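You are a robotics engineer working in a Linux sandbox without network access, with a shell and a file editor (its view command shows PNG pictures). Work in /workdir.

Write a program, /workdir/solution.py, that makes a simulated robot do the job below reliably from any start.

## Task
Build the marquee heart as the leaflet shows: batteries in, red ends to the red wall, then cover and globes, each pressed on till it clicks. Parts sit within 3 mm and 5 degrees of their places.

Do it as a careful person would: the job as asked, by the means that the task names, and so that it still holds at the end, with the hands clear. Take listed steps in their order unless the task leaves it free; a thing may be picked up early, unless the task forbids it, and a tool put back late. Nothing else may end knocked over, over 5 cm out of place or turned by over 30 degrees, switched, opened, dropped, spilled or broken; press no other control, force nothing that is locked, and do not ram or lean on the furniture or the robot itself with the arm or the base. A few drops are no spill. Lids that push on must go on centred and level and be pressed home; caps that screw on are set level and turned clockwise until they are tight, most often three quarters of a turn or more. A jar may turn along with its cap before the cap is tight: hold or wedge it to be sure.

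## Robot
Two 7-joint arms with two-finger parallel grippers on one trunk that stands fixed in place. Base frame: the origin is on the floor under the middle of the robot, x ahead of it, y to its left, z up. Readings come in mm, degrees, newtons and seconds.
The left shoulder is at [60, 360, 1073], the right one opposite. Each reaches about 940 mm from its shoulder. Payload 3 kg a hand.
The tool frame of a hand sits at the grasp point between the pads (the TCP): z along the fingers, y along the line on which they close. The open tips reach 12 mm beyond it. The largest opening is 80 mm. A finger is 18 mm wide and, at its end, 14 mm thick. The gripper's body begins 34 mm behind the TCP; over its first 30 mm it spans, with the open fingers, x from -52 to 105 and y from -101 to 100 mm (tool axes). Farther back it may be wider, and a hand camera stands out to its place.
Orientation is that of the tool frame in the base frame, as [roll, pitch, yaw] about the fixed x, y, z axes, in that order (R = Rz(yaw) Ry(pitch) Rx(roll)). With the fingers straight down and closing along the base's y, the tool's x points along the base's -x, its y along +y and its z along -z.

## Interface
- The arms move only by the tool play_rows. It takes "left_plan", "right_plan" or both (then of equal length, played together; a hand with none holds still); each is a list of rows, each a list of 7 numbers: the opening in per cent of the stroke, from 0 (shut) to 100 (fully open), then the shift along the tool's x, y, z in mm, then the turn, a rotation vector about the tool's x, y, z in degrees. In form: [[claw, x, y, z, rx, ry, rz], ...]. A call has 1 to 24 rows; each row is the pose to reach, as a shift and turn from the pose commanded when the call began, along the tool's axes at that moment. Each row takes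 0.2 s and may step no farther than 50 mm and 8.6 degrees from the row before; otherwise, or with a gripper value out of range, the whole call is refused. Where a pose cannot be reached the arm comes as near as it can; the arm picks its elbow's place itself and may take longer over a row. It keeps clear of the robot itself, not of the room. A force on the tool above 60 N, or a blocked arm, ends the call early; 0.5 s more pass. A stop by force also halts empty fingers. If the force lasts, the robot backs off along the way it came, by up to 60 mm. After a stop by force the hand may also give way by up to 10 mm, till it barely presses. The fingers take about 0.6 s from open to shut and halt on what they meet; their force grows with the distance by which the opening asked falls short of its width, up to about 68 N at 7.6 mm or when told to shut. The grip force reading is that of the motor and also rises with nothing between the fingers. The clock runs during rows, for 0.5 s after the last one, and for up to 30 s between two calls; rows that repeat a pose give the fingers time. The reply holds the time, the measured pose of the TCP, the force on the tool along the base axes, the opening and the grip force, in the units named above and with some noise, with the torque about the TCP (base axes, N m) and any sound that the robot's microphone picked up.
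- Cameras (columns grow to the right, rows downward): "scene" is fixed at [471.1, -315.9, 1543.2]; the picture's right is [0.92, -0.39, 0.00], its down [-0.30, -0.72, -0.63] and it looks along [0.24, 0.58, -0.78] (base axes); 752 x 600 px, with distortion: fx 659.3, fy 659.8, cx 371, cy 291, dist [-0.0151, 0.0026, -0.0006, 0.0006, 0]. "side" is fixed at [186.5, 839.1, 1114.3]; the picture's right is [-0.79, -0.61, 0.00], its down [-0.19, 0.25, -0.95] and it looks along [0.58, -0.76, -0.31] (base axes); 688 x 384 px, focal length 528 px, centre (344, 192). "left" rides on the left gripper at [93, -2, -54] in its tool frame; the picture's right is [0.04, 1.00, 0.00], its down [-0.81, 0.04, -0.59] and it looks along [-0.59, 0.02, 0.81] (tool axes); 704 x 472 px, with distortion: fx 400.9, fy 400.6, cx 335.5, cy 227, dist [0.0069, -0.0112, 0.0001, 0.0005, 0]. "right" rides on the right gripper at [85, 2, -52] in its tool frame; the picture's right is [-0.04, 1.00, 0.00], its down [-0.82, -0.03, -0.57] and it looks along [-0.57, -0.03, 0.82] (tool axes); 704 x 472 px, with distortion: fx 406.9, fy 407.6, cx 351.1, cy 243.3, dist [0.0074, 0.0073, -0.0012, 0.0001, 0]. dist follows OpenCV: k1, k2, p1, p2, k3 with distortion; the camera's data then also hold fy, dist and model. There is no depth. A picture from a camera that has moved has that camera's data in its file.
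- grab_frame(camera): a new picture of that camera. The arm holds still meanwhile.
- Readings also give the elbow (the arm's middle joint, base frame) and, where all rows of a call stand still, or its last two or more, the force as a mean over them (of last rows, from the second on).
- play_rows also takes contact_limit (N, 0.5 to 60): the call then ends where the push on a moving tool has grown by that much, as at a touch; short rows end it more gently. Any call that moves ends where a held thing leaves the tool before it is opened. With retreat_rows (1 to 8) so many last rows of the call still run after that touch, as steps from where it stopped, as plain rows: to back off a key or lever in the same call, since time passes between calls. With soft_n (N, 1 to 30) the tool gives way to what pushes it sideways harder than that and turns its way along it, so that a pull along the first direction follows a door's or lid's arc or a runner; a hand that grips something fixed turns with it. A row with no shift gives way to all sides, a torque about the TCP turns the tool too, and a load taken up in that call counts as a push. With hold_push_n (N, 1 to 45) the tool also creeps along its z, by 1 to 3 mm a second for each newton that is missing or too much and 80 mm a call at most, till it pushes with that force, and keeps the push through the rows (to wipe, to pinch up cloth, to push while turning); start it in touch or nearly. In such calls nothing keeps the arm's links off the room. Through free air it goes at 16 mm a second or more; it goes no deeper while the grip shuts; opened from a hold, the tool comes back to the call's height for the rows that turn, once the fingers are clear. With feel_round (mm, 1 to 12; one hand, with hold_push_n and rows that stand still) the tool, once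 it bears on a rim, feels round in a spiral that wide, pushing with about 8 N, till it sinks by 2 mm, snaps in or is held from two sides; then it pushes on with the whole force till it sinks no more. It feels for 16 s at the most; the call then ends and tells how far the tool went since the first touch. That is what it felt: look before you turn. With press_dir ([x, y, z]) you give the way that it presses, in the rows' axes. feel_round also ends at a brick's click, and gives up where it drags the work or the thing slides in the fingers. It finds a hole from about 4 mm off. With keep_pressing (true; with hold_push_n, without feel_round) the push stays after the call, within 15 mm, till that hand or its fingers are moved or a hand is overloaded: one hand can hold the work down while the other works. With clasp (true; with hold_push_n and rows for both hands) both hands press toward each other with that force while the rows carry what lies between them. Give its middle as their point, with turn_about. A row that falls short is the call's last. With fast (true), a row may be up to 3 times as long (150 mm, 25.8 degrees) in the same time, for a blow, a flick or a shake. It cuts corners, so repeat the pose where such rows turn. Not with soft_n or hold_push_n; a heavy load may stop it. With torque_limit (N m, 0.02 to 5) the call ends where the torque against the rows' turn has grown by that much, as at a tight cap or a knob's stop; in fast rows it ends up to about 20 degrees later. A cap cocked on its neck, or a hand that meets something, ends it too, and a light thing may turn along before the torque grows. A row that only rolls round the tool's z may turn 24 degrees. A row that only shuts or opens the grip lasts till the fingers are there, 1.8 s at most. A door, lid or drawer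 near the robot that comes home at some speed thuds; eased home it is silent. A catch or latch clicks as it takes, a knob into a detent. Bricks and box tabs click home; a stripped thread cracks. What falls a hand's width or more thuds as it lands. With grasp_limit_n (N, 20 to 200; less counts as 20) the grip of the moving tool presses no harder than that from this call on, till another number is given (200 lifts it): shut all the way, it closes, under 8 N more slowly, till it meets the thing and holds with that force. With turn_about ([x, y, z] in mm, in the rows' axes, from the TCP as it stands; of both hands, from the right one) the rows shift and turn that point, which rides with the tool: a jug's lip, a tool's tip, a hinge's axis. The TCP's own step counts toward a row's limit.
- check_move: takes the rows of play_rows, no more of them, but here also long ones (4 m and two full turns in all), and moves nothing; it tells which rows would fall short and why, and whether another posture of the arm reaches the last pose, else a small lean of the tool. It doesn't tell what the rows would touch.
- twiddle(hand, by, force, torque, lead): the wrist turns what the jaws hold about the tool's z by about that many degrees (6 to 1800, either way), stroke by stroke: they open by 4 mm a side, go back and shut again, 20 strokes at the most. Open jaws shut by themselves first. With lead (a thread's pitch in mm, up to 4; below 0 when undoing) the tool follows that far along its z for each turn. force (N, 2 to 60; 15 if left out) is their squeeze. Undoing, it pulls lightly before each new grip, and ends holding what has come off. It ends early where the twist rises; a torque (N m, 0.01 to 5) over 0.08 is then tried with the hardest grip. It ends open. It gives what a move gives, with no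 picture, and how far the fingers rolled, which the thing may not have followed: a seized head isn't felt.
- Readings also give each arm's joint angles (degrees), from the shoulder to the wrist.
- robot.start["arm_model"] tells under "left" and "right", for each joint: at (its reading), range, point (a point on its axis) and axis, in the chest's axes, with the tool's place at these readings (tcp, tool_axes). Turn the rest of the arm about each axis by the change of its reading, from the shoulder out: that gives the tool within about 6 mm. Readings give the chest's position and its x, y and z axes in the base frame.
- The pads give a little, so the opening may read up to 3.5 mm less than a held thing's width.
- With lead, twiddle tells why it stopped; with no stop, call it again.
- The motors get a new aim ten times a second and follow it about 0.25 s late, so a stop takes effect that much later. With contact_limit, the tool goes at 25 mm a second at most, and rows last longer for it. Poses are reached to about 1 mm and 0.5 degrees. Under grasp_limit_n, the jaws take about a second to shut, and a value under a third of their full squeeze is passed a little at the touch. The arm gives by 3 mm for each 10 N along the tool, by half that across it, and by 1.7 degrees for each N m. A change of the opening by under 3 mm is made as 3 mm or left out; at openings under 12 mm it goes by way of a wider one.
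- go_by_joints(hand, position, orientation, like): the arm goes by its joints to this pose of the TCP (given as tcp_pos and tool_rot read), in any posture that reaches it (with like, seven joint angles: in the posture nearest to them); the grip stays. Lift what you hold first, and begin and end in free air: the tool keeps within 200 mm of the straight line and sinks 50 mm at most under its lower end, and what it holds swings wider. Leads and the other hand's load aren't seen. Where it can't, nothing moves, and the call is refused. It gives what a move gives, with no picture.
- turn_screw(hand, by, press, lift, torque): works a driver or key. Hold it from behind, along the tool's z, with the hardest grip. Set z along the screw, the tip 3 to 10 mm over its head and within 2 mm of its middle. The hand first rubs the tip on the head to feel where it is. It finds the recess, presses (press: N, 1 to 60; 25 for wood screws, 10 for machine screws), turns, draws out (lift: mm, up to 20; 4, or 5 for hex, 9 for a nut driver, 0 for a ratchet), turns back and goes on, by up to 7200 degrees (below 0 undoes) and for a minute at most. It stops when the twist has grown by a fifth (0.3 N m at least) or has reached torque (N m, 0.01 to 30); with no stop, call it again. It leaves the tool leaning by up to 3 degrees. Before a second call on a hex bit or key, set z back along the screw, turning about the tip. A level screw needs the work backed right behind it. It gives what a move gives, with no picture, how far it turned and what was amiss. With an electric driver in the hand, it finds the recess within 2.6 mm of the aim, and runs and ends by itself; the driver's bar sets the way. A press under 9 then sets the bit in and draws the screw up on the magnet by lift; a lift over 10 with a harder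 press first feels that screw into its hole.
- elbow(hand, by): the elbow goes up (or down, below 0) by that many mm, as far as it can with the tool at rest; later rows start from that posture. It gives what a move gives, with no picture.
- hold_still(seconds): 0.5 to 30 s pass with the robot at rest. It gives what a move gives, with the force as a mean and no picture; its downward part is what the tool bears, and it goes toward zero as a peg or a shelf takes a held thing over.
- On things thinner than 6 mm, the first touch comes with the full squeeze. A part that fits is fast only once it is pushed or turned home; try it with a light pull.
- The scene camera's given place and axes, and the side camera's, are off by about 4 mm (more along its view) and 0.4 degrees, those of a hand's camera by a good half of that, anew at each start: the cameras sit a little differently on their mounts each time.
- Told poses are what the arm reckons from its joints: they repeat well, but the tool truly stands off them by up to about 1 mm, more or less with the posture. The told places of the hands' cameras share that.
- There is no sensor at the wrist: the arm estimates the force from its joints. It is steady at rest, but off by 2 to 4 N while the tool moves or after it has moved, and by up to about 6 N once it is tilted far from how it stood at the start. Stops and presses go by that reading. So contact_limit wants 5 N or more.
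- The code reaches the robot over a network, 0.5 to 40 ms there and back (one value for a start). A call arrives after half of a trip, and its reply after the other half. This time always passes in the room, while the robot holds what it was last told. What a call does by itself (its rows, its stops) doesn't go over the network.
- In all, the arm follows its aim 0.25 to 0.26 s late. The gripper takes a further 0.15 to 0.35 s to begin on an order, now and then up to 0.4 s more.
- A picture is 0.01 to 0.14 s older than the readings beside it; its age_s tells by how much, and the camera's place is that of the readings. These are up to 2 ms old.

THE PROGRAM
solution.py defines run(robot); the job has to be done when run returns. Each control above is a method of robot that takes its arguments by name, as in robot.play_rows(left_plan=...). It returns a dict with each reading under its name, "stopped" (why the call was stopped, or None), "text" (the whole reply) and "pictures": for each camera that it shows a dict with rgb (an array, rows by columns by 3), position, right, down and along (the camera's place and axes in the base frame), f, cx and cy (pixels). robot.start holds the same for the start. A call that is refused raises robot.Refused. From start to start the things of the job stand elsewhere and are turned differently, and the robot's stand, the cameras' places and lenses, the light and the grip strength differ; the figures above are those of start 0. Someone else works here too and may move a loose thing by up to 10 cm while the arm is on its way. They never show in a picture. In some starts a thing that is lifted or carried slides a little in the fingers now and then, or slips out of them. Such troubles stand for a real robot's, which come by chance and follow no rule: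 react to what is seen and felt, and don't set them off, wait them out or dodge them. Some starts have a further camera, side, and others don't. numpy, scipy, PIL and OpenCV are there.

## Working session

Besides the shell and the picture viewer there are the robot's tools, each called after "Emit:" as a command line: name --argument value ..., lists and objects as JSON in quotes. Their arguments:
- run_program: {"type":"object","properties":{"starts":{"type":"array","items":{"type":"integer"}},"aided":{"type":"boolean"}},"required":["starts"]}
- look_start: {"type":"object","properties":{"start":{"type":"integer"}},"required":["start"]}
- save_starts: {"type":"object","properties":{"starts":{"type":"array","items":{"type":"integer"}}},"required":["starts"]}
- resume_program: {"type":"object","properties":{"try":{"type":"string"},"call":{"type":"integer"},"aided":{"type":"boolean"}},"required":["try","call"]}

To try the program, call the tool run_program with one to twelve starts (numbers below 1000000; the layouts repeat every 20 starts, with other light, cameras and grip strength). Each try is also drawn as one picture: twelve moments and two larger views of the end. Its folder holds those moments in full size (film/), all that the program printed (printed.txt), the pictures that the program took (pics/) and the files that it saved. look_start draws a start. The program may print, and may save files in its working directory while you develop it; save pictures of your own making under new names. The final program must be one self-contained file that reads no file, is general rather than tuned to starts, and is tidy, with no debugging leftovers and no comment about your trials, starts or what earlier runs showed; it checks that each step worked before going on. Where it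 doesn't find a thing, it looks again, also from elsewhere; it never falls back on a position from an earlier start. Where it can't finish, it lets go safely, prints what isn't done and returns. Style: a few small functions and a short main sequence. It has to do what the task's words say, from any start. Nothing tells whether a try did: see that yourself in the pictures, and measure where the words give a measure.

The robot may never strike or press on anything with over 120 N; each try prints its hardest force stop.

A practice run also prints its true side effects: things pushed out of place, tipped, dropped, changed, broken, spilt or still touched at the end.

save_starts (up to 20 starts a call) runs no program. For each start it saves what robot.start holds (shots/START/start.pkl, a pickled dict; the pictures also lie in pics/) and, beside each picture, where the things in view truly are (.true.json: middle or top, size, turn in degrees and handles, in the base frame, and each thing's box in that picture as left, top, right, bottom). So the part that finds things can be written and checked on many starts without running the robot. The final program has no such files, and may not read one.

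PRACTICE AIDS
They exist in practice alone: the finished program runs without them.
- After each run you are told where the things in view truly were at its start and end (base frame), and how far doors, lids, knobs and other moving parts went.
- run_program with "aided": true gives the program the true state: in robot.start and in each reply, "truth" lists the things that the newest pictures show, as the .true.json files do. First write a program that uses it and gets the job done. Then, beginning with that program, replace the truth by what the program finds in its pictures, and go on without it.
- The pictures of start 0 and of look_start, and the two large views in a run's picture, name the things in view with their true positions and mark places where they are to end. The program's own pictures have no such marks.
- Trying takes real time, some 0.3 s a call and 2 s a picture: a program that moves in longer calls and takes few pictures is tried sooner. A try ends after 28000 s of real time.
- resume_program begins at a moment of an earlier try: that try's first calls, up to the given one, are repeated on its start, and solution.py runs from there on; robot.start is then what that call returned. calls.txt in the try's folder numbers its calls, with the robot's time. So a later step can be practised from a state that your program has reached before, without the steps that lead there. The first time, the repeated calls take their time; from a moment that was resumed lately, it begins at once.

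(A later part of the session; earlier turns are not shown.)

```bash
cd /workdir && cat src/40_arm.py src/50_plan.py dev/debug.py build.py
```

```text
# ---------------------------------------------------------------- an arm

FULL_OPEN, TIP, TIP_HALF = 80, 12, 8.7
EASY_POSTURE = [0, -15, -20, 130, -10, 42, -165]


class Link:
    """Calls the robot and counts the parts that were heard to click home and not to pop off."""

    def __init__(self, robot):
        self.robot, self.clicks = robot, 0

    def call(self, name, **arguments):
        try:
            reply = getattr(self.robot, name)(**arguments)
        except self.robot.Refused as refusal:
            raise Miss(f"a move was refused: {refusal}") from refusal
        heard = str(reply.get("heard"))
        self.clicks += heard.count("snap") - heard.count("pop")
        return reply


class Arm:
    def __init__(self, link, side):
        self.link, self.side, self.reply = link, side, link.robot.start
        self.sign = 1 if side == "left" else -1
        self.shoulder = np.array(self.reply["chest position"]) + (60, 360 * self.sign, 0)
        self.opening, self.held, self.source = FULL_OPEN, None, None
        self.cast, self.shift = np.ones(3), np.zeros(3)

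    def reading(self, name):
        return np.array(self.reply[f"{self.side}_{name}"], float)

    @property
    def tool(self):
        return frame_at(self.reading("tcp_pos"), *self.reading("tool_rot")[::-1])

    @property
    def push(self):
        return self.reading("wrist_force")[2]

    @property
    def wound_up(self):
        return abs(self.reading("joint angles")[0]) > 75

    def outward(self, place):
        return bearing(place - self.shoulder)

    def twist(self, tool):
        """How far the wrist is wound up from where the camera points away from the shoulder."""
        return wrapped(self.sign * (bearing(tool[:, 0]) - self.outward(tool[:3, 3])), 135)

    def stretch(self, tool):
        """The distance from the shoulder to the wrist, which lies 88 mm off the tool's axis."""
        x, y, z = carry(inv(tool), self.shoulder)
        return np.hypot(np.hypot(x, y) - 88, z + 207)

    def play(self, frames, **limits):
        """Plays one row for each frame; tells whether they ran to their end."""
        tool = self.tool
        rows = [np.r_[100 * self.opening / FULL_OPEN, carry(inv(tool), frame[:3, 3]), turn_between(tool, frame)].tolist()
                for frame in frames]
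        self.reply = self.link.call("play_rows", **{f"{self.side}_plan": rows}, **limits)
        return not self.reply["stopped"]

    def glide(self, goal, step=40, **limits):
        """Goes straight to the goal, turning the wrist the way round that it can turn."""
        start = self.tool
        spin = (self.sign * (self.twist(goal) - self.twist(start))
                + wrapped(self.outward(goal[:3, 3]) - self.outward(start[:3, 3])))
        way, tilt = (goal - start)[:3, 3], start[:3, :3] @ turn_between(moved(start, 0, (0, 0, spin)), goal)
        count = int(max(norm(way) / step, (abs(spin) + norm(tilt)) / 7.5)) + 1
        frames = [moved(moved(start, part * way, part * tilt), 0, (0, 0, part * spin))
                  for part in np.arange(1, count + 1)[:20] / count]
        return self.play(frames, **limits) and (count <= 20 or self.glide(goal, step, **limits))

    def move(self, goal, step=40, **limits):
        if not self.glide(goal, step, **limits):
            raise Miss(f"the {self.side} hand was stopped: {self.reply['stopped']}")

    def settle(self, goal):
        """Moves to the goal and takes out what the arm is off by."""
        for _ in range(3):
            self.move(goal, 20)
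            if norm((goal - self.tool)[:2, 3]) < 0.35 and norm(turn_between(self.tool, goal)) < 0.5:
                return
        if norm((goal - self.tool)[:3, 3]) > 2:
            raise Miss(f"the {self.side} hand falls short")

    def travel(self, goal, height):
        """Moves to the goal, crossing the table no lower than that height."""
        if self.tool[2, 3] < height - 3:
            self.move(raised(self.tool, height - self.tool[2, 3]), 20)
        self.move(raised(goal, max(0, height - goal[2, 3])))
        if norm((goal - self.tool)[:2, 3]) > 20:
            raise Miss(f"the {self.side} hand falls short")
        if goal[2, 3] < height:
            self.move(goal, 20)

    def unwind(self):
        with suppress(Miss):
            self.reply = self.link.call("go_by_joints", hand=self.side, position=self.reading("tcp_pos").tolist(),
                                        orientation=self.reading("tool_rot").tolist(), like=EASY_POSTURE)
        note("** unwound", self.side, self.reading("joint angles"), self.reading("tcp_pos"))  #D

    def grip(self, opening):
        self.opening = min(opening, FULL_OPEN)
        self.play([self.tool])

    def let_go(self, gap):
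        self.grip(self.reading("grip_width") + gap)
        self.held = None
        self.glide(raised(self.tool, 50), 8)

    def bear(self, newtons, sink=0):
        """Adds that much to the downward push, allowing for how the joints and the wrist give."""
        tool, axes = self.tool, frame_at(yaw=self.outward(self.tool[:3, 3]))[:3, :3]
        lever = norm((tool[:3, 3] - self.shoulder)[:2]) / 1000
        give = axes @ (0.21, 0, 0.7 * lever ** 2) + tool[:3, :3] @ ((0.15, 0.15, 0.3) * tool[2, :3])
        return self.glide(moved(tool, -newtons * give - (0, 0, sink), 0.055 * lever * newtons * axes[:, 1]), 2.5)

    def press(self, most, lowest, clicks):
        """Pushes down harder step by step till the count of clicks reaches that number."""
        height = self.tool[2, 3]
        log, first = [], self.tool[:2, 3]  #D
        for _ in range(12):
            log.append(f"{self.tool[2, 3] - lowest - 2.5:.1f}/{self.push:.0f}")  #D
            missing, sunk, height = most - self.push, height - self.tool[2, 3], self.tool[2, 3]
            if self.link.clicks >= clicks or missing < 2 or height < lowest:
                break
            if not self.bear(min(missing, 7), min(sunk, 1)):
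                break
        note("press", *log, "snap" if self.link.clicks >= clicks else "NOCLICK", "eased", self.tool[:2, 3] - first)  #D

    def ease_to(self, push):
        if self.push > push + 1:
            self.bear(push - self.push)

    def picture(self):
        return self.link.call("grab_frame", camera=self.side)["pictures"][self.side]

    def calibrate(self, stations):
        """Measures the camera's colour cast and true place on the way through these poses."""
        casts, shifts = [], []
        for station in stations:
            self.move(station)
            picture = self.picture()
            casts.append(colour_cast(picture["rgb"]))
            shifts.append(camera_shift(View(picture, 0, casts[-1], []), self.tool, self.reading("grip_width"))[0])
        self.cast, self.shift = np.median(casts, 0), np.median(shifts, 0)
        note("shift", self.side, self.shift, np.ptp(shifts, axis=0), self.cast)  #D

    def look(self):
        hidden = [carry(self.tool, finger) for finger in fingers(self.reading("grip_width"))]
        return View(self.picture(), self.tool[:3, :3] @ self.shift, self.cast, hidden)


# ---------------------------------------------------------------- planning grasps

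# height: of the grasp point above the part's middle; turns: the headings at which the jaws fit the
# part; period: the turn after which the part looks the same; leans: the best first.
Grasp = namedtuple("Grasp", "height turns period leans")
GLOBE_GRASP = Grasp(4.9, range(0, 360, 15), 15, (20, 26, 31, 14))
GRASPS = {"battery": Grasp(8.2, (0, 180), 360, (0, 12, 22, -12)),
          "cover": Grasp(9.1, (0, 90, 180, 270), 180, (12, 22, 0, -12)),
          "white": GLOBE_GRASP, "gold": GLOBE_GRASP}
Plan = namedtuple("Plan", "cost arm pick place")
UNFIT = 100  # the cost from which a plan is not safe to play
HAND = np.vstack([block((-17, 17), range(-100, 101, 10), [-34]),
                  block((-52, -40), range(-24, 25, 12), (-52, -70)),
                  block((80, 112), (-25, 0, 25), (-55, -88))])


def width_of(part, tool):
    if part.kind == "cover":
        return 2 * part.scale * COVER_HALF[np.argmax(abs(tool[:3, 1] @ part.frame[:3, :3]))]
    return part.scale * (13.67 if part.kind == "battery" else 2 * BALL)


def hand_on(part, turn, lean):
    back = GRASPS[part.kind].height / np.cos(np.radians(lean))
    return part.frame @ hand_at((0, 0, 0), turn, lean) @ frame_at((0, 0, -back))


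def fingertips_on(part, tool):
    """The tool, turned as it is, with the lowest part of its shut fingers on top of the part."""
    top = np.r_[part.place[:2], np.vstack(part.clouds())[:, 2].max()]
    return moved(tool, top - carry(tool, (-TIP_HALF * np.clip(6 * tool[2, 0], -0.85, 0.85), 0, TIP)))


class Relief:
    """How high things stand on the table, with a wall for the leaflet behind them."""

    CORNER = np.array([200, -1000])

    def __init__(self, heart, things, without=None):
        self.heights = np.full((2000, 1000), heart.place[2], np.float32)
        rim = heart.at(HEART_OUTLINE + (0, 0, RIM_TOP))
        clouds = [np.vstack([a + ring(3), b + ring(3)]) for a, b in zip(rim, np.roll(rim, 1, 0))]
        clouds += [cloud for thing in [heart, *things] if thing is not without for cloud in thing.clouds()]
        clouds += [ring(27) + (*thing.place[:2], heart.at((0, 0, FLOOR))[2])
                   for thing in things if thing.kind in GLOBES]
        for cloud in sorted(clouds, key=lambda cloud: cloud[:, 2].max()):
            corners = cv2.convexHull(np.rint(cloud[:, :2] - self.CORNER).astype(np.int32))
            cv2.fillConvexPoly(self.heights, corners, cloud[:, 2].max())
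        self.back, self.table = np.vstack(clouds)[:, 0].max() + 15, heart.place[2]

    def room(self, points):
        """The least height of the points above what is under them."""
        columns, rows = np.clip(points[:, :2] - self.CORNER, 0, (999, 1999)).astype(int).T
        return (points[:, 2] - np.maximum(self.heights[rows, columns], self.table + 2 * (points[:, 0] - self.back))).min()


def pose_cost(arm, tool, width, relief):
    """Grows as the arm nears the end of its reach or turn, or the hand nears other things."""
    twist = arm.twist(tool)
    cost = np.exp((arm.stretch(tool) - 690) / 5) + np.exp((abs(twist - 135) - 155) / 4.5) + abs(twist - 15) / 90
    for margin, weight in ((3, UNFIT), (8, 3)):
        finger = np.vstack([block((-x - margin, 0, x + margin), width / 2 + np.linspace(2, thick + margin, 4), [z])
                            for x, thick, z in ((6, 14, TIP), (9, 19, -6))])
        finger = carry(tool, np.vstack([finger, finger * (1, -1, 1)]))
        finger[:, 2] = np.maximum(finger[:, 2], relief.table + 2)
        cost += weight * (relief.room(finger) < 1)
    return cost + np.exp((1 - relief.room(carry(tool, HAND))) / 3 + 3)


def options(arms, thing, relief):
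    """For each arm and way of holding the thing where it is: the least cost and its tool frame."""
    grasp, best = GRASPS[thing.kind], {}
    for arm, (rank, lean), turn in product(arms, enumerate(grasp.leans), grasp.turns):
        tool = hand_on(thing, turn, lean)
        key = arm, lean, turn % grasp.period
        cost = rank / 2 + pose_cost(arm, tool, width_of(thing, tool), relief) if arm.stretch(tool) < 730 else 1e6
        if key not in best or cost < best[key][0]:
            best[key] = cost, tool
    return best


def lined_up(part, goal):
    """The goal's frame, turned about its z to the like heading that is nearest to the part's."""
    period = 1e-6 if part.kind in GLOBES else GRASPS[part.kind].period
    return goal @ frame_at(yaw=period * round(bearing((inv(goal) @ part.frame)[:, 0]) / period))


def placing(arm, seated, relief):
    """The least cost at which the held part comes to that place, and the tool frame for it."""
    tools = [seated.frame @ frame_at(yaw=turn) @ inv(arm.held.frame) for turn in range(0, 360, GRASPS[seated.kind].period)]
    costs = [pose_cost(arm, tool, width_of(seated, tool), relief) for tool in tools]
    return min(costs), tools[np.argmin(costs)]


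def pressing(arms, part, relief):
    """The arm and the tool frame that set the fingertips on the part as squarely as they can."""
    def cost(arm, tool):
        detour = norm((tool - arm.tool)[:3, 3]) / 200 + norm(turn_between(arm.tool, tool)) / 60
        return pose_cost(arm, raised(tool, 3), 0, relief) + 60 * tool[2, 0] + detour

    return min(((arm, fingertips_on(part, hand_at(part.place, heading, lean)))
                for arm, heading, lean in product(arms, range(0, 360, 15), range(0, 33, 4))), key=lambda way: cost(*way))


def joined(picks, places):
    return min((Plan(picks[key][0] + places[key][0], key[0], picks[key][1], places[key][1]) for key in picks),
               key=lambda plan: plan.cost)




# ---- development only
import pickle as _pk, traceback as _tb, time as _time
_LOG = dict(calls=0, t=0, n=0, truth=[], pics=0); _OUT = open("notes.txt", "w")
_NAMES = {'heart': 'marquee heart', 'cover': 'battery cover', 'white': 'white globe', 'gold': 'gold globe', 'battery': 'battery'}
def _fmt(x):
    if isinstance(x, Thing):
        s = f"{x.kind}{_fmt(x.place)} y{bearing(x.frame[:, 0]):.1f} m{x.match:.2f}" + (f" s{x.scale:.3f}" if x.kind == 'heart' else '')
        if abs(x.frame[2, 2]) < .9995: s += f" up{_fmt(x.frame[:3, 2] * 10)}"
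        T = [t for t in _LOG['truth'] if t['name'] == _NAMES.get(x.kind) and 'centre' in t]
        if T:
            p = x.at({'heart': (0, 0, 12.75), 'white': (0, 0, -4.93), 'gold': (0, 0, -4.93)}.get(x.kind, (0, 0, 0)))
            t = min(T, key=lambda t: norm(p - t['centre'])); s += f" err{_fmt(p - t['centre'])}"
        return s
    if isinstance(x, (np.ndarray, list, tuple)) and np.ndim(x): return "[" + " ".join(_fmt(v) for v in x) + "]"
    if isinstance(x, (float, np.floating, np.ndarray)): return f"{x:.2f}" if abs(x) < 1.5 else f"{x:.1f}"
    return str(x)
def note(*a, views=()):
    tags = []
    for v in views:
        tags.append(f"#{v.pic}")
        with open("marks.pkl", "ab") as f: _pk.dump((v.pic, str(a[0]), [(t.kind, t.frame, t.scale, t.match) for t in a if isinstance(t, Thing)]), f)
    print(f"c{_LOG['calls']} t{_LOG['t']:.0f}", *map(_fmt, a), *tags, file=_OUT, flush=True)
_vinit = View.__init__
def _init(self, picture, shift, cast, hidden):
    _vinit(self, picture, shift, cast, hidden); self.pic = _LOG['pics']
    p = dict(picture); p['rgb'] = cv2.imencode('.jpg', p['rgb'][:, :, ::-1], [cv2.IMWRITE_JPEG_QUALITY, 98, cv2.IMWRITE_JPEG_SAMPLING_FACTOR, cv2.IMWRITE_JPEG_SAMPLING_FACTOR_444])[1]
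    with open("views.pkl", "ab") as f: _pk.dump((self.pic, p, shift, cast, hidden, _LOG['truth'], _LOG.get('last')), f)
View.__init__ = _init
class _Spy:
    def __init__(s, r): s._r = r; s.start = r.start; s.Refused = r.Refused; s._f = open("moves.txt", "w")
    def __getattr__(s, n):
        def call(**k):
            r = getattr(s._r, n)(**k); _LOG['calls'] += 1; _LOG['t'] = r.get('t', _LOG['t'])
            if n == 'grab_frame': _LOG['truth'] = r.get('truth') or []; _LOG['pics'] += 1
            else: _LOG['last'] = {a: b for a, b in r.items() if a.startswith(('left_', 'right_'))}
            for h in ('left', 'right'):
                if h + '_plan' in k:
                    print(f"c{_LOG['calls']} t{r['t']}", h[0], len(k[h + '_plan']), _fmt(k[h + '_plan'][-1]), {a: b for a, b in k.items() if 'plan' not in a} or '', '->', *[_fmt(r[h + '_' + q]) for q in ('tcp_pos', 'tool_rot', 'wrist_force', 'grip_width')], 'j7', r[h + '_joint angles'][6], r['stopped'] or '', r.get('heard') or '', file=s._f, flush=True)
            if r.get('heard') not in (None, '', 'snap') or (r.get('stopped') and 'contact_limit' not in k): note('!!', r.get('heard'), r.get('stopped'))
            return r
        return call
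_run = run
def run(robot):
    try: _run(_Spy(robot))
    except Exception: note(_tb.format_exc()); print(_tb.format_exc()[-300:])
    note('end cpu', _time.process_time())
import sys,glob,re
s=''.join(open(f).read() for f in sorted(glob.glob('/workdir/src/*.py')))
if 'final' in sys.argv: s=''.join(l for l in s.splitlines(True) if not l.rstrip().endswith('#D'))
else:
    for f in sys.argv[1:]: s+='\n'+open(f).read()
    s+=open('/workdir/dev/debug.py').read()
compile(s,'s','exec'); open('/workdir/solution.py','w').write(s); print(len(s.splitlines()),'lines')
```

```bash
cd /workdir && ls runs/034_start238 && cut -c1-260 runs/034_start238/notes.txt && cat runs/034_start238/printed.txt
```

```text
calls.txt
film
film.png
marks.pkl
moves.txt
notes.txt
pics
printed.txt
solution.py
views.pkl
c8 t11 shift left [-0.73 2.5 -2.2] [0.17 0.06 0.31] [1.08 1.00 0.93]
c14 t18 shift right [-1.24 1.8 1.5] [3.7 2.3 3.2] [1.00 1.00 0.89]
c23 t32 measured heart[698.7 -156.5 743.3] y-146.2 m0.90 s1.027 red 0  #9 #10
c23 t32 survey white[740.4 -437.4 776.2] y-0.0 m1.00 white[685.3 -413.4 777.0] y-0.0 m1.00 gold[660.9 -471.0 771.8] y-0.0 m1.00 gold[839.0 -29.8 777.5] y-0.0 m1.00 white[845.3 31.9 774.2] y0.0 m1.00 battery[681.6 47.4 757.9] y92.5 m1.00 battery[640.7 45.8 757.
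c23 t32 survey white[740.4 -437.4 776.2] y-0.0 m1.00 white[685.3 -413.4 777.0] y-0.0 m1.00 gold[660.9 -471.0 771.8] y-0.0 m1.00 gold[839.0 -29.8 777.5] y-0.0 m1.00 white[845.3 31.9 774.2] y0.0 m1.00 battery[681.6 47.4 757.9] y92.5 m1.00 battery[640.7 45.8 757.
c26 t40 survey white[740.4 -437.4 776.2] y-0.0 m1.00 white[685.3 -413.4 777.0] y-0.0 m1.00 gold[660.9 -471.0 771.8] y-0.0 m1.00 gold[839.0 -29.8 777.5] y-0.0 m1.00 white[845.3 31.9 774.2] y0.0 m1.00 battery[681.6 47.4 757.9] y92.5 m1.00 battery[640.7 45.8 757.
c29 t45 survey white[740.4 -437.4 776.2] y-0.0 m1.00 white[685.3 -413.4 777.0] y-0.0 m1.00 gold[660.9 -471.0 771.8] y-0.0 m1.00 gold[839.0 -29.8 777.5] y-0.0 m1.00 white[845.3 31.9 774.2] y0.0 m1.00 battery[681.6 47.4 757.9] y92.5 m1.00 battery[640.7 45.8 757.
c29 t45 == battery 1 right 2.6 [[120.7 662.8] [-17.5 594.5]] 0.00
c32 t51 near battery[680.3 46.0 757.4] y92.3 m0.98 #13
c34 t52 pick battery[680.2 45.8 757.9] y92.2 m0.97 0.61 1.00 #13 #14
c40 t59 width 12.7 14.0
c43 t66 !! None stopped in row 17 (right hand): the held thing left the tool; the commanded pose is now the measured one
c43 t66 MISS the right hand was stopped: stopped in row 17 (right hand): the held thing left the tool; the commanded pose is now the measured one
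c47 t69 ** dropped #15
c50 t75 survey gold[839.3 -29.2 771.8] y0.0 m1.00 gold[778.5 -23.1 773.3] y0.0 m1.00 white[843.4 33.1 776.6] y0.0 m1.00 gold[783.4 38.6 777.2] y0.0 m1.00 battery[707.2 -183.0 758.0] y-139.6 m0.97 battery[639.2 45.2 757.9] y93.1 m0.97 #16
c53 t83 survey gold[839.3 -29.2 771.8] y0.0 m1.00 gold[778.5 -23.1 773.3] y0.0 m1.00 white[843.4 33.1 776.6] y0.0 m1.00 gold[783.4 38.6 777.2] y0.0 m1.00 white[740.8 -438.1 775.2] y-0.0 m1.00 white[685.7 -413.6 777.0] y-0.0 m1.00 gold[661.6 -470.8 772.2] y-0.0
c56 t89 survey gold[839.3 -29.2 771.8] y0.0 m1.00 gold[778.5 -23.1 773.3] y0.0 m1.00 white[843.4 33.1 776.6] y0.0 m1.00 gold[783.4 38.6 777.2] y0.0 m1.00 white[740.8 -438.1 775.2] y-0.0 m1.00 white[685.7 -413.6 777.0] y-0.0 m1.00 gold[661.6 -470.8 772.2] y-0.0
c59 t93 survey gold[839.3 -29.2 771.8] y0.0 m1.00 gold[778.5 -23.1 773.3] y0.0 m1.00 white[843.4 33.1 776.6] y0.0 m1.00 gold[783.4 38.6 777.2] y0.0 m1.00 white[740.8 -438.1 775.2] y-0.0 m1.00 white[685.7 -413.6 777.0] y-0.0 m1.00 gold[661.6 -470.8 772.2] y-0.0
c59 t93 == battery 1 right 109.2 [[154.9 591.5] [162.0 594.8]] -0.00
c63 t101 near #20
c63 t101 MISS the part is no longer there
c67 t109 survey gold[838.6 -27.7 772.3] y0.0 m1.00 white[842.7 34.4 777.3] y0.0 m1.00 gold[782.8 39.7 777.1] y0.0 m1.00 battery[638.6 46.1 757.9] y93.1 m1.00 battery[706.5 -182.0 758.0] y-139.8 m1.00 gold[778.0 -22.2 773.0] y0.0 m0.96 battery[723.1 -167.3 758.
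c70 t119 survey gold[838.6 -27.7 772.3] y0.0 m1.00 white[842.7 34.4 777.3] y0.0 m1.00 gold[782.8 39.7 777.1] y0.0 m1.00 battery[638.6 46.1 757.9] y93.1 m1.00 battery[706.5 -182.0 758.0] y-139.8 m1.00 white[740.6 -438.0 775.8] y-0.0 m1.00 white[685.5 -413.5 777
c73 t126 survey gold[838.6 -27.7 772.3] y0.0 m1.00 white[842.7 34.4 777.3] y0.0 m1.00 gold[782.8 39.7 777.1] y0.0 m1.00 battery[638.6 46.1 757.9] y93.1 m1.00 battery[706.5 -182.0 758.0] y-139.8 m1.00 white[740.6 -438.0 775.8] y-0.0 m1.00 white[685.5 -413.5 777
c76 t131 survey gold[838.6 -27.7 772.3] y0.0 m1.00 white[842.7 34.4 777.3] y0.0 m1.00 gold[782.8 39.7 777.1] y0.0 m1.00 battery[638.6 46.1 757.9] y93.1 m1.00 battery[706.5 -182.0 758.0] y-139.8 m1.00 white[740.6 -438.0 775.8] y-0.0 m1.00 white[685.5 -413.5 777
c76 t131 == battery 1 right 209.2 [[155.2 591.1] [162.1 594.6]] -0.00
c80 t139 near #25
c80 t139 MISS the part is no longer there
c84 t147 survey gold[838.9 -27.9 771.1] y-0.0 m1.00 gold[778.2 -21.8 773.2] y0.0 m1.00 white[842.7 34.6 777.2] y-0.0 m1.00 gold[783.2 39.5 776.1] y-0.0 m1.00 battery[639.0 46.0 757.9] y92.9 m0.97 battery[707.0 -181.1 758.0] y-139.7 m0.94 battery[723.3 -166.5 7
c87 t156 survey gold[838.9 -27.9 771.1] y-0.0 m1.00 gold[778.2 -21.8 773.2] y0.0 m1.00 white[842.7 34.6 777.2] y-0.0 m1.00 gold[783.2 39.5 776.1] y-0.0 m1.00 white[740.9 -436.0 776.1] y-0.0 m1.00 white[685.7 -411.7 777.7] y-0.0 m1.00 gold[661.2 -469.9 771.5] y
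c90 t161 survey gold[838.9 -27.9 771.1] y-0.0 m1.00 gold[778.2 -21.8 773.2] y0.0 m1.00 white[842.7 34.6 777.2] y-0.0 m1.00 gold[783.2 39.5 776.1] y-0.0 m1.00 white[740.9 -436.0 776.1] y-0.0 m1.00 white[685.7 -411.7 777.7] y-0.0 m1.00 gold[661.2 -469.9 771.5] y
c93 t166 survey gold[838.9 -27.9 771.1] y-0.0 m1.00 gold[778.2 -21.8 773.2] y0.0 m1.00 white[842.7 34.6 777.2] y-0.0 m1.00 gold[783.2 39.5 776.1] y-0.0 m1.00 white[740.9 -436.0 776.1] y-0.0 m1.00 white[685.7 -411.7 777.7] y-0.0 m1.00 gold[661.2 -469.9 771.5] y
c93 t166 == battery 1 right 109.2 [[155.2 591.8] [162.1 595.2]] -0.00
c97 t173 near #30
c97 t173 MISS the part is no longer there
c104 t188 survey white[740.6 -437.8 776.2] y-0.0 m1.00 white[685.4 -413.6 777.4] y-0.0 m1.00 gold[839.3 -29.9 777.4] y-0.0 m1.00 gold[779.3 -24.9 778.1] y0.0 m1.00 white[845.5 31.4 774.5] y-0.0 m1.00 gold[661.0 -471.3 771.8] y-0.0 m0.97 gold[785.3 37.1 772.3] 
c104 t188 survey white[740.6 -437.8 776.2] y-0.0 m1.00 white[685.4 -413.6 777.4] y-0.0 m1.00 gold[839.3 -29.9 777.4] y-0.0 m1.00 gold[779.3 -24.9 778.1] y0.0 m1.00 white[845.5 31.4 774.5] y-0.0 m1.00 gold[661.0 -471.3 771.8] y-0.0 m0.97 gold[785.3 37.1 772.3] 
c107 t197 survey white[740.6 -437.8 776.2] y-0.0 m1.00 white[685.4 -413.6 777.4] y-0.0 m1.00 gold[839.3 -29.9 777.4] y-0.0 m1.00 gold[779.3 -24.9 778.1] y0.0 m1.00 white[845.5 31.4 774.5] y-0.0 m1.00 gold[661.0 -471.3 771.8] y-0.0 m0.97 gold[785.3 37.1 772.3] 
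c110 t202 survey white[740.6 -437.8 776.2] y-0.0 m1.00 white[685.4 -413.6 777.4] y-0.0 m1.00 gold[839.3 -29.9 777.4] y-0.0 m1.00 gold[779.3 -24.9 778.1] y0.0 m1.00 white[845.5 31.4 774.5] y-0.0 m1.00 gold[661.0 -471.3 771.8] y-0.0 m0.97 gold[785.3 37.1 772.3] 
c110 t202 == battery 1 right 105.1 [[122.3 628.5] [-17.5 595.3]] 0.00
c113 t208 near battery[639.2 44.3 757.4] y92.2 m0.97 #35
c115 t209 pick battery[639.7 43.7 757.8] y91.7 m0.97 0.77 1.00 #35 #36
c121 t216 width 12.7 14.0
c127 t226 held [-0.05 -0.19 10.5] [0.43 -0.19 1.8] battery[709.0 -169.6 808.8] y-146.3 m0.96 tilt 0.00 12.7  #37
c127 t226 heart heart[698.6 -155.8 742.2] y-146.2 m0.95 s1.027 [-0.61 -0.32 -1.11] #37
c131 t229 held [-0.11 -0.27 10.4] [-0.06 -0.07 -0.10] battery[708.2 -170.5 783.1] y-146.2 m0.83 tilt 0.00 12.7  #38
c131 t229 heart heart[698.2 -155.9 741.8] y-146.2 m0.90 s1.027 [-0.35 -0.03 -0.34] #38
c134 t231 goal [708.1 -170.5 775.0] rest 10.9  [0.00 0.00 0.00]
c135 t233 press 13.7/1 snap eased [0.00 0.00]
c135 t233 press 13.7/1 snap eased [0.00 0.00]
c137 t236 after snap
c137 t236 == battery 2 right 105.0 [[-19.9 595.5] [-15.2 586.7]] 0.00
c141 t239 near battery[702.1 -174.6 756.6] y-145.1 m0.76 #39
c143 t240 pick battery[703.5 -173.3 760.7] y-145.2 m0.73 -4.2 1.00 #39 #40
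c145 t244 MISS the right hand was stopped: stopped in row 5 (right hand): the force on the tool changed by as much as was asked; the commanded pose now lies on the row's line, as far along as the tool got
c149 t251 survey white[842.8 33.1 775.5] y0.0 m1.00 gold[782.9 38.4 775.7] y0.0 m1.00 gold[838.7 -29.0 770.9] y0.0 m0.96 gold[778.0 -23.5 772.0] y0.0 m0.92 battery[688.5 -154.8 756.5] y-144.8 m0.86 #41
c152 t260 survey white[842.8 33.1 775.5] y0.0 m1.00 gold[782.9 38.4 775.7] y0.0 m1.00 white[741.3 -436.6 775.1] y0.0 m1.00 white[685.9 -412.7 775.9] y0.0 m1.00 gold[839.5 -27.3 775.1] y0.0 m1.00 gold[661.8 -470.1 771.3] y-0.0 m1.00 gold[779.3 -21.9 775.1] y-0.
c152 t260 == battery 2 right 104.6 [[-17.2 582.1] [-15.2 586.8]] 0.00
c155 t264 near battery[679.2 -148.3 756.3] y-145.2 m0.59 #43
c157 t266 pick battery[680.2 -150.0 756.5] y-145.3 m0.46 -2.7 1.00 #43 #44
c157 t266 MISS the part has moved
c160 t275 ** unwound right [-1.00 -14.2 -18.7 130.3 -12.2 44.3 -162.0] [560.2 -558.2 1132.4]
c162 t278 survey gold[839.1 -28.7 770.4] y0.0 m1.00 white[843.4 33.5 775.0] y0.0 m1.00 gold[778.3 -22.7 772.2] y-0.0 m1.00 gold[783.2 38.9 775.3] y0.0 m1.00 battery[688.0 -154.9 756.5] y-144.4 m0.91 #45
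c165 t286 survey gold[839.1 -28.7 770.4] y0.0 m1.00 white[843.4 33.5 775.0] y0.0 m1.00 gold[778.3 -22.7 772.2] y-0.0 m1.00 gold[783.2 38.9 775.3] y0.0 m1.00 white[740.8 -437.3 774.9] y0.0 m1.00 white[685.4 -413.2 775.7] y-0.0 m1.00 gold[661.3 -470.3 771.4] y-0
c168 t292 survey gold[839.1 -28.7 770.4] y0.0 m1.00 white[843.4 33.5 775.0] y0.0 m1.00 gold[778.3 -22.7 772.2] y-0.0 m1.00 gold[783.2 38.9 775.3] y0.0 m1.00 white[740.8 -437.3 774.9] y0.0 m1.00 white[685.4 -413.2 775.7] y-0.0 m1.00 gold[661.3 -470.3 771.4] y-0
c171 t296 survey gold[839.1 -28.7 770.4] y0.0 m1.00 white[843.4 33.5 775.0] y0.0 m1.00 gold[778.3 -22.7 772.2] y-0.0 m1.00 gold[783.2 38.9 775.3] y0.0 m1.00 white[740.8 -437.3 774.9] y0.0 m1.00 white[685.4 -413.2 775.7] y-0.0 m1.00 gold[661.3 -470.3 771.4] y-0
c171 t296 == battery 2 right 104.6 [[-17.5 581.6] [-15.2 587.2]] 0.00
c174 t300 near #49
c174 t300 MISS the part is no longer there
c178 t307 survey gold[839.1 -28.9 771.3] y0.0 m1.00 white[843.3 33.3 775.9] y0.0 m1.00 gold[783.3 38.5 775.5] y0.0 m1.00 gold[778.3 -23.4 772.0] y0.0 m1.00 battery[688.2 -155.1 756.5] y-144.8 m0.91 battery[709.4 -139.6 756.5] y38.3 m0.63 #50
c181 t316 survey gold[839.1 -28.9 771.3] y0.0 m1.00 white[843.3 33.3 775.9] y0.0 m1.00 gold[783.3 38.5 775.5] y0.0 m1.00 gold[778.3 -23.4 772.0] y0.0 m1.00 white[741.6 -437.1 774.9] y-0.0 m1.00 white[686.3 -412.9 776.2] y-0.0 m1.00 gold[661.8 -471.0 770.3] y0.
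c184 t321 survey gold[839.1 -28.9 771.3] y0.0 m1.00 white[843.3 33.3 775.9] y0.0 m1.00 gold[783.3 38.5 775.5] y0.0 m1.00 gold[778.3 -23.4 772.0] y0.0 m1.00 white[741.6 -437.1 774.9] y-0.0 m1.00 white[686.3 -412.9 776.2] y-0.0 m1.00 gold[661.8 -471.0 770.3] y0.
c187 t325 survey gold[839.1 -28.9 771.3] y0.0 m1.00 white[843.3 33.3 775.9] y0.0 m1.00 gold[783.3 38.5 775.5] y0.0 m1.00 gold[778.3 -23.4 772.0] y0.0 m1.00 white[741.6 -437.1 774.9] y-0.0 m1.00 white[686.3 -412.9 776.2] y-0.0 m1.00 gold[661.8 -471.0 770.3] y0.
c187 t325 == battery 2 right 104.6 [[-17.1 581.7] [-15.2 587.0]] 0.00
c190 t329 near #54
c190 t329 MISS the part is no longer there
c197 t344 survey white[740.8 -437.8 775.2] y-0.0 m1.00 white[685.4 -413.8 776.1] y-0.0 m1.00 gold[779.6 -23.0 775.3] y0.0 m1.00 gold[839.9 -28.5 774.9] y0.0 m1.00 gold[661.1 -471.2 771.1] y-0.0 m1.00 white[845.7 32.4 773.4] y0.0 m0.96 battery[692.6 -138.2 756.
c197 t344 survey white[740.8 -437.8 775.2] y-0.0 m1.00 white[685.4 -413.8 776.1] y-0.0 m1.00 gold[779.6 -23.0 775.3] y0.0 m1.00 gold[839.9 -28.5 774.9] y0.0 m1.00 gold[661.1 -471.2 771.1] y-0.0 m1.00 white[845.7 32.4 773.4] y0.0 m0.96 battery[692.6 -138.2 756.
c200 t353 survey white[740.8 -437.8 775.2] y-0.0 m1.00 white[685.4 -413.8 776.1] y-0.0 m1.00 gold[779.6 -23.0 775.3] y0.0 m1.00 gold[839.9 -28.5 774.9] y0.0 m1.00 gold[661.1 -471.2 771.1] y-0.0 m1.00 white[845.7 32.4 773.4] y0.0 m0.96 battery[692.6 -138.2 756.
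c203 t357 survey white[740.8 -437.8 775.2] y-0.0 m1.00 white[685.4 -413.8 776.1] y-0.0 m1.00 gold[779.6 -23.0 775.3] y0.0 m1.00 gold[839.9 -28.5 774.9] y0.0 m1.00 gold[661.1 -471.2 771.1] y-0.0 m1.00 white[845.7 32.4 773.4] y0.0 m0.96 battery[692.6 -138.2 756.
c203 t357 == battery 2 right 104.4 [[-15.8 591.1] [-14.6 588.4]] -0.00
c206 t362 near #59
c206 t362 MISS the part is no longer there
c206 t362 SAY no way on at the battery 2
c208 t366 end cpu 63.6
battery 1: the right hand was stopped: stopped in row 17 (right hand): the held thing left the tool; the commanded pose is now the measured one
battery 1: the part is no longer there
battery 1: the part is no longer there
battery 1: the part is no longer there
battery 2: the right hand was stopped: stopped in row 5 (right hand): the force on the tool changed by as much as was asked; the commanded pose now lies on the row's line, as far along as the tool got
battery 2: the part has moved
battery 2: the part is no longer there
battery 2: the part is no longer there
battery 2: the part is no longer there
Not done (no way on at the battery 2): battery 2, cover, white globe 1, white globe 2, white globe 3, white globe 4, gold globe 1, gold globe 2, gold globe 3, gold globe 4
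```

```bash
cd /workdir && cat dev/v.py dev/sum.py ed.py dev/mk8.py; cut -c1-260 runs/034_start242/notes.txt
```

```text
"""python3 dev/v.py RUN cols scale n n:zoom ...  overlay of the marks on the program's pictures"""
import sys; sys.path.insert(0,'/workdir'); sys.path.insert(0,'/workdir/dev')
from t1 import *
def stream(f):
    if not glob.glob(f): return
    with open(f,'rb') as h:
        while True:
            try: yield pickle.load(h)
            except EOFError: return
def rundir(r): return sorted(glob.glob(f'/workdir/runs/*_start{r}'))[-1] if str(r).isdigit() else sorted(glob.glob(f'/workdir/runs/{r}*'))[-1]
def load(r,only=None):
    V={}
    for n,p,shift,cast,hidden,T,last in stream(rundir(r)+'/views.pkl'):
        if only is not None and n not in only: continue
        p['rgb']=cv2.imdecode(p['rgb'],1)[:,:,::-1].copy(); v=View(p,shift,cast,hidden); v.rgb=p['rgb']; v.truth=T; v.last=last; V[n]=v
    return V
def marks(r): return [(n,tag,[Thing(*t) for t in ts]) for n,tag,ts in stream(rundir(r)+'/marks.pkl')]
if __name__=='__main__':
    r=sys.argv[1]; ims=[]; M=marks(r)
    V=load(r,[int(a.split(':')[0]) for a in sys.argv[4:]])
    for a in sys.argv[4:]:
        n,*z=a.split(':'); v=V[int(n)]; ts=[t for m,tag,x in M if m==int(n) for t in x]
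        k=int(z[0].rstrip('n')) if z else 1
        im=draw(v,v.rgb,[] if z and z[0].endswith('n') else ts,k)
        if k>1:
            x,y=(v.project(ts[-1].place)*k).astype(int) if len(z)<2 else (int(z[1])*k,int(z[2])*k); h,w=v.rgb.shape[:2]
            x=int(np.clip(x-w//2,0,im.shape[1]-w)); y=int(np.clip(y-h//2,0,im.shape[0]-h)); im=im[y:y+h,x:x+w].copy()
        cv2.putText(im,n,(4,18),0,.6,(0,0,255),2); ims.append(im)
    cv2.imwrite('/workdir/tmp/a.png',mont(ims,int(sys.argv[2]),float(sys.argv[3])))
"""compact summary of runs: python3 dev/sum.py 008 [-v]"""
import sys,glob,re
for d in sorted(glob.glob(f'/workdir/runs/{sys.argv[1]}*'),key=lambda d:int(d.split('start')[1])):
    L=open(d+'/notes.txt').read().splitlines(); T='\n'.join(L)
    f=lambda pat:[float(x) for x in re.findall(pat,T)]
    mn=lambda pat:'%.2f'%min(f(pat),default=-1)
    print(d.split('/')[-1],'snaps',T.count('after snap'),L[-1],'| min match pick',mn(r' pick .* m(\d\S+)'),'held',mn(r' held .*? m([\d.]+)'),'heart',mn(r' heart heart.* m(\d\S+)'),'after',mn(r' after .* m(\d\S+)'),'s',re.findall(r'measured.* s(\S+)',T))
    seat=''; hi=[]
    for l in L:
        if ' == ' in l: seat=re.sub(r'(\w)\w*( globe)? ?',r'\1',l.split(' == ')[1].split(' left')[0].split(' right')[0]); 
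        if re.search(r'MISS|!!|Error|SAY|\*\*',l): print('    ',seat,l[:230])
        if ' press ' in l:
            P=[(float(a),float(b)) for a,b in re.findall(r'(-?[\d.]+)/(-?\d+)',l)]
            j=max([b for a,b in P if a>5.5],default=-9)
            hi.append(f"{seat}:{P[0][0]:.0f}"+(f"J{j:.0f}" if j>-9 else '')+f">{P[-1][0]:.0f}/{P[-1][1]:.0f}"+('x' if 'NOCLICK' in l else ''))
    if '-v' in sys.argv: print('    ',*hi)
import glob
def rep(a,b,n=1):
    hits=[f for f in sorted(glob.glob('/workdir/src/*.py')) if a in open(f).read()]
    total=sum(open(f).read().count(a) for f in hits)
    assert total==n,(total,a)
    for f in hits: s=open(f).read(); open(f,'w').write(s.replace(a,b))
def between(a,b,new):
    """replace from the start of a up to (not including) b"""
    f,=[f for f in sorted(glob.glob('/workdir/src/*.py')) if a in open(f).read()]
    s=open(f).read(); assert s.count(a)==1,a; i=s.index(a); j=s.index(b,i+len(a)) if b else len(s)
    open(f,'w').write(s[:i]+new+s[j:])
"""python3 dev/mk8.py RUN -> dev/m8.py: probes the cover's clearance; prints the call to resume from"""
import sys,re; sys.path.insert(0,'/workdir/dev')
from v import *
r=sys.argv[1]; T=open(rundir(r)+'/notes.txt').read()
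part=T[T.index('== cover'):]; side=part.split()[2]
part=part[:part.index(' goal ')+6]
n=int(re.findall(r' held .*#(\d+)',part)[-1]); call=re.findall(r'c(\d+) t\d+ goal',part)[0]
shift,_,cast=[[float(x) for x in g.split()] for g in re.findall(r'\[([^]]*)\]',re.search(r'shift '+side+'.*',T)[0])]
M={tag:ts[0] for m,tag,ts in marks(r) if m==n}; v=load(r,[n])[n]
tool=frame_at(v.last[side+'_tcp_pos'],*v.last[side+'_tool_rot'][::-1])
open('/workdir/dev/m8.py','w').write(f'''
def run(robot):
    b = Bench(robot); A = b.arms[{int(side=='right')}]; A.shift, A.cast, A.opening = np.array({shift}), np.array({cast}), 0
    b.heart = Thing("heart", np.array({M['heart'].frame.tolist()}), {M['heart'].scale}); b.red_side = 0; b.done = SEATS[:2]
    A.held = Thing("cover", np.array({(inv(tool)@M['held'].frame).tolist()}), b.heart.scale)
    held = A.held; good = []; bad = []; first = b.heart
    for dy in (-1.8, -.9, 0, .9, 1.8):
        row = ''
        for dx in (-1.8, -.9, 0, .9, 1.8):
            tool = lined_up(held.put(A.tool @ held.frame), b.seated(SEATS[2]).frame) @ inv(held.frame)
            axes = frame_at(yaw=bearing(tool[:, 0]))[:3, :3]
            goal = moved(tool, axes @ (dx, dy, 0))
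            A.settle(raised(goal, 17))
            A.glide(raised(goal, 8), .6, contact_limit=5)
            e = (A.tool - tool)[:3, 3] @ axes
            (good if e[2] < 9.5 else bad).append(e.round(1).tolist()); row += ' %2.0f' % e[2]
            A.glide(raised(A.tool, 18 - e[2]), 4)
        A.settle(raised(tool, 24.7))
        b.track_heart(A.look(), held.put(A.tool @ held.frame).clouds())
        print(row, ((b.heart.place - first.place) @ axes).round(1))
    print(np.mean(good, 0).round(1), np.min(good, 0), np.max(good, 0), A.side)
    print("heading in heart", wrapped(bearing(tool[:, 0]) - bearing(b.heart.frame[:, 0])))
''')
print(rundir(r),call)
c8 t10 shift left [2.6 -2.2 -3.6] [0.26 0.10 0.14] [1.05 1.00 1.00]
c14 t17 shift right [4.6 4.5 -8.3] [2.3 1.6 1.20] [1.01 1.00 0.92]
c23 t31 measured heart[757.0 -218.9 750.0] y-93.2 m0.95 s1.011 red 0  #9 #10
c23 t31 survey white[705.0 -408.3 783.0] y0.0 m1.00 gold[803.0 -11.7 781.0] y0.0 m1.00 gold[757.6 27.3 780.3] y0.0 m1.00 gold[644.7 -405.8 778.9] y-0.0 m1.00 battery[779.5 -473.0 764.5] y133.3 m0.97 battery[808.9 -445.1 764.5] y133.6 m0.97 white[796.6 72.2 782
c23 t31 survey white[705.0 -408.3 783.0] y0.0 m1.00 gold[803.0 -11.7 781.0] y0.0 m1.00 gold[757.6 27.3 780.3] y0.0 m1.00 gold[644.7 -405.8 778.9] y-0.0 m1.00 battery[779.5 -473.0 764.5] y133.3 m0.97 battery[808.9 -445.1 764.5] y133.6 m0.97 white[796.6 72.2 782
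c23 t31 == battery 1 right 3.2 [[217.8 647.1] [104.4 645.4]] 0.00
c27 t43 near battery[774.9 -469.7 764.2] y133.5 m0.81 #11
c29 t45 pick battery[775.9 -471.7 759.6] y133.6 m0.94 4.9 1.00 #11 #12
c34 t51 width 12.5 13.8
c39 t59 held [-0.31 1.11 8.7] [0.01 1.11 0.34] battery[772.4 -219.5 817.5] y-93.3 m0.96 tilt 0.00 12.5  #13
c39 t59 heart heart[752.8 -223.7 745.8] y-93.3 m0.99 s1.011 [-4.2 -4.8 -4.3] #13
c43 t62 held [-0.32 1.5 8.6] [-0.01 0.40 -0.11] battery[768.9 -224.5 785.7] y-93.3 m0.91 tilt 0.00 12.5  #14
c43 t62 heart heart[752.2 -224.0 744.9] y-93.3 m0.93 s1.011 [-0.56 -0.34 -0.94] #14
c44 t63 goal [770.9 -225.4 775.8] rest 0.10  [0.00 0.00 0.00]
c45 t65 press 4.8/6 NOCLICK eased [0.00 0.00]
c47 t67 press 4.8/6 3.7/13 3.6/20 NOCLICK eased [-0.20 -0.10]
c54 t75 heart heart[753.5 -224.7 745.4] y-93.3 m0.99 s1.011 [1.24 -0.68 0.53] #15
c54 t75 after battery[770.8 -225.6 771.9] y-93.3 m0.89 [0.14 0.07 4.2] right lean 0.00 100.8 639.1 #15
c60 t82 press 0.8/2 0.6/9 0.6/16 -0.2/22 -4.5/24 snap eased [-0.50 0.40]
c62 t86 after snap
c62 t86 == battery 2 right 3.3 [[219.9 672.2] [104.6 615.0]] 0.00
c66 t92 near battery[804.9 -443.0 759.4] y133.8 m0.99 #16
c68 t93 pick battery[804.7 -442.7 759.8] y133.8 m0.88 1.28 1.00 #16 #17
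c74 t100 width 0.00 13.8
c75 t101 MISS the jaws did not close on the part
c83 t121 survey white[703.9 -409.3 780.7] y0.0 m1.00 gold[803.2 -10.3 776.6] y0.0 m1.00 gold[643.2 -407.1 776.0] y-0.0 m1.00 white[842.4 34.9 777.5] y0.0 m1.00 white[797.0 74.6 777.2] y0.0 m1.00 gold[699.3 -471.3 775.1] y-0.0 m0.96 battery[812.6 -446.9 759.8] 
c83 t121 survey white[703.9 -409.3 780.7] y0.0 m1.00 gold[803.2 -10.3 776.6] y0.0 m1.00 gold[643.2 -407.1 776.0] y-0.0 m1.00 white[842.4 34.9 777.5] y0.0 m1.00 white[797.0 74.6 777.2] y0.0 m1.00 gold[699.3 -471.3 775.1] y-0.0 m0.96 battery[812.6 -446.9 759.8] 
c83 t121 == battery 2 right 3.3 [[220.3 676.7] [104.8 619.0]] 0.00
c87 t134 near battery[809.5 -442.3 759.4] y133.5 m0.97 #20
c89 t135 pick battery[809.0 -441.7 759.8] y133.5 m0.85 1.7 1.00 #20 #21
c93 t141 width 12.5 13.8
c98 t149 held [0.05 1.41 8.7] [-0.06 1.41 0.31] battery[745.3 -221.3 812.4] y-93.1 m0.98 tilt 0.00 12.5  #22
c98 t149 heart heart[752.4 -224.7 746.0] y-93.2 m0.99 s1.011 [-4.4 -4.2 0.57] #22
c102 t151 held [0.05 1.45 8.7] [0.00 0.04 0.01] battery[741.6 -224.4 785.4] y-93.0 m0.94 tilt 0.00 12.5  #23
c102 t151 heart heart[752.5 -224.9 744.7] y-93.3 m0.98 s1.011 [0.06 -0.20 -1.28] #23
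c105 t154 goal [743.4 -224.3 775.7] rest 0.20  [0.00 0.00 0.00]
c115 t164 heart heart[753.1 -224.1 746.3] y-93.3 m0.98 s1.011 [0.63 0.74 1.6] #24
c115 t164 after battery[742.1 -225.6 776.6] y-93.3 m0.87 [-0.46 -2.1 8.0] right lean 0.00 101.3 612.6 #24
c124 t174 press 1.4/3 1.0/9 -0.6/15 -1.3/24 -1.4/32 -4.4/32 snap eased [-0.90 0.00]
c126 t178 after snap
c126 t178 == cover right 1.28 [[40.6 623.9] [104.5 640.1]] 12.0
c130 t183 near cover[664.5 54.2 756.9] y174.1 m0.95 #25
c132 t184 pick cover[665.0 53.7 757.1] y174.1 m0.89 1.8 0.99 #25 #26
c138 t191 width 55.8 55.1
c143 t198 held [0.02 1.29 9.3] [-0.02 1.29 0.35] cover[756.1 -224.3 814.1] y86.4 m1.00 tilt 0.00 55.8  #27
c143 t198 heart heart[752.6 -223.4 746.7] y-93.3 m0.98 s1.011 [-0.50 0.72 0.43] #27
c146 t200 held [0.06 1.5 9.6] [0.03 0.23 0.22] cover[755.9 -223.4 793.4] y86.9 m1.00 tilt 0.00 55.8  #28
c146 t200 heart heart[752.5 -223.5 745.8] y-93.3 m0.93 s1.011 [-0.07 -0.05 -0.88] #28
c149 t202 goal [757.4 -221.7 777.8] rest 0.20  [0.00 0.00 0.00]
c151 t206 press 1.3/4 1.2/8 NOCLICK eased [-0.20 0.10]
c153 t208 press 1.2/8 1.1/16 1.1/20 NOCLICK eased [-0.20 0.00]
c160 t217 heart heart[754.0 -225.2 745.7] y-93.3 m0.97 s1.011 [1.5 -1.7 -0.12] #29
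c160 t217 after cover[757.7 -225.1 769.7] y-93.3 m1.00 [0.37 0.25 1.34] right lean 0.00 86.1 625.5 #29
c164 t221 press 0.9/-0 -2.6/3 NOCLICK eased [-0.70 -0.10]
c170 t226 heart heart[753.9 -224.5 745.1] y-93.3 m0.98 s1.011 [-0.08 0.61 -0.59] #30
c170 t226 after cover[757.4 -224.5 769.1] y-93.3 m1.00 [0.15 0.24 1.37] right lean 0.00 85.9 626.7 #30
c176 t233 press -1.1/0 -2.1/5 -2.3/12 -2.4/21 -2.6/28 NOCLICK eased [-0.10 0.10]
c182 t240 heart heart[754.2 -224.3 745.5] y-93.3 m0.99 s1.011 [0.27 0.28 0.40] #31
c182 t240 after cover[757.7 -224.2 769.6] y-93.3 m0.99 [0.16 0.21 1.44] right lean 0.00 86.0 626.8 #31
c188 t246 press -0.2/0 -2.3/4 -2.5/13 NOCLICK eased [-0.40 0.00]
c190 t249 MISS the part does not click home
c197 t263 survey white[704.4 -409.6 780.1] y0.0 m1.00 gold[803.5 -11.0 777.1] y0.0 m1.00 gold[643.8 -407.0 776.2] y-0.0 m1.00 white[843.1 34.8 777.5] y-0.0 m1.00 white[797.6 74.2 777.3] y-0.0 m1.00 gold[699.8 -471.2 775.2] y-0.0 m0.96 gold[758.2 28.6 776.2] y0
c197 t263 survey white[704.4 -409.6 780.1] y0.0 m1.00 gold[803.5 -11.0 777.1] y0.0 m1.00 gold[643.8 -407.0 776.2] y-0.0 m1.00 white[843.1 34.8 777.5] y-0.0 m1.00 white[797.6 74.2 777.3] y-0.0 m1.00 gold[699.8 -471.2 775.2] y-0.0 m0.96 gold[758.2 28.6 776.2] y0
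c197 t263 == cover right 104.0 [[14.8 593.2] [104.8 644.8]] 12.0
c200 t268 near #34
c200 t268 MISS the part is no longer there
c207 t280 survey white[706.0 -411.5 780.1] y-0.0 m1.00 gold[802.8 -10.9 776.8] y0.0 m1.00 gold[645.2 -409.1 776.2] y-0.0 m1.00 white[796.0 74.0 777.1] y-0.0 m1.00 gold[701.9 -473.4 775.2] y-0.0 m0.96 white[841.7 34.7 777.7] y-0.0 m0.96 white[642.4 -468.3 778.4
c207 t280 survey white[706.0 -411.5 780.1] y-0.0 m1.00 gold[802.8 -10.9 776.8] y0.0 m1.00 gold[645.2 -409.1 776.2] y-0.0 m1.00 white[796.0 74.0 777.1] y-0.0 m1.00 gold[701.9 -473.4 775.2] y-0.0 m0.96 white[841.7 34.7 777.7] y-0.0 m0.96 white[642.4 -468.3 778.4
c207 t280 == cover right 7.3 [[283.5 619.2] [14.3 570.2]] 22.0
c211 t291 near #37
c211 t291 MISS the part is no longer there
c219 t309 survey white[704.2 -409.6 779.5] y0.0 m1.00 gold[803.5 -10.1 777.1] y0.0 m1.00 gold[643.3 -407.2 774.8] y-0.0 m1.00 white[842.9 35.8 777.1] y0.0 m1.00 gold[699.9 -470.9 775.0] y-0.0 m0.96 gold[758.0 29.3 776.4] y0.0 m0.92 white[797.4 75.4 777.0] y-0.
c219 t309 survey white[704.2 -409.6 779.5] y0.0 m1.00 gold[803.5 -10.1 777.1] y0.0 m1.00 gold[643.3 -407.2 774.8] y-0.0 m1.00 white[842.9 35.8 777.1] y0.0 m1.00 gold[699.9 -470.9 775.0] y-0.0 m0.96 gold[758.0 29.3 776.4] y0.0 m0.92 white[797.4 75.4 777.0] y-0.
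c219 t309 == cover right 104.0 [[14.0 598.0] [104.8 645.1]] 12.0
c222 t314 near #40
c222 t314 MISS the part is no longer there
c229 t327 survey white[702.7 -410.3 780.1] y0.0 m1.00 gold[802.5 -11.7 777.1] y0.0 m1.00 gold[641.9 -407.9 775.7] y-0.0 m1.00 gold[698.1 -472.2 775.1] y0.0 m0.96 white[841.9 33.9 777.4] y0.0 m0.96 white[796.5 73.5 777.1] y-0.0 m0.92 gold[757.3 27.6 776.7] y0.0
c229 t327 survey white[702.7 -410.3 780.1] y0.0 m1.00 gold[802.5 -11.7 777.1] y0.0 m1.00 gold[641.9 -407.9 775.7] y-0.0 m1.00 gold[698.1 -472.2 775.1] y0.0 m0.96 white[841.9 33.9 777.4] y0.0 m0.96 white[796.5 73.5 777.1] y-0.0 m0.92 gold[757.3 27.6 776.7] y0.0
c229 t327 == cover right 4.0 [[104.5 641.0] [14.7 593.7]] 12.0
c232 t334 near #43
c232 t334 MISS the part is no longer there
c232 t334 SAY no way on at the cover
c234 t338 end cpu 26.9
```

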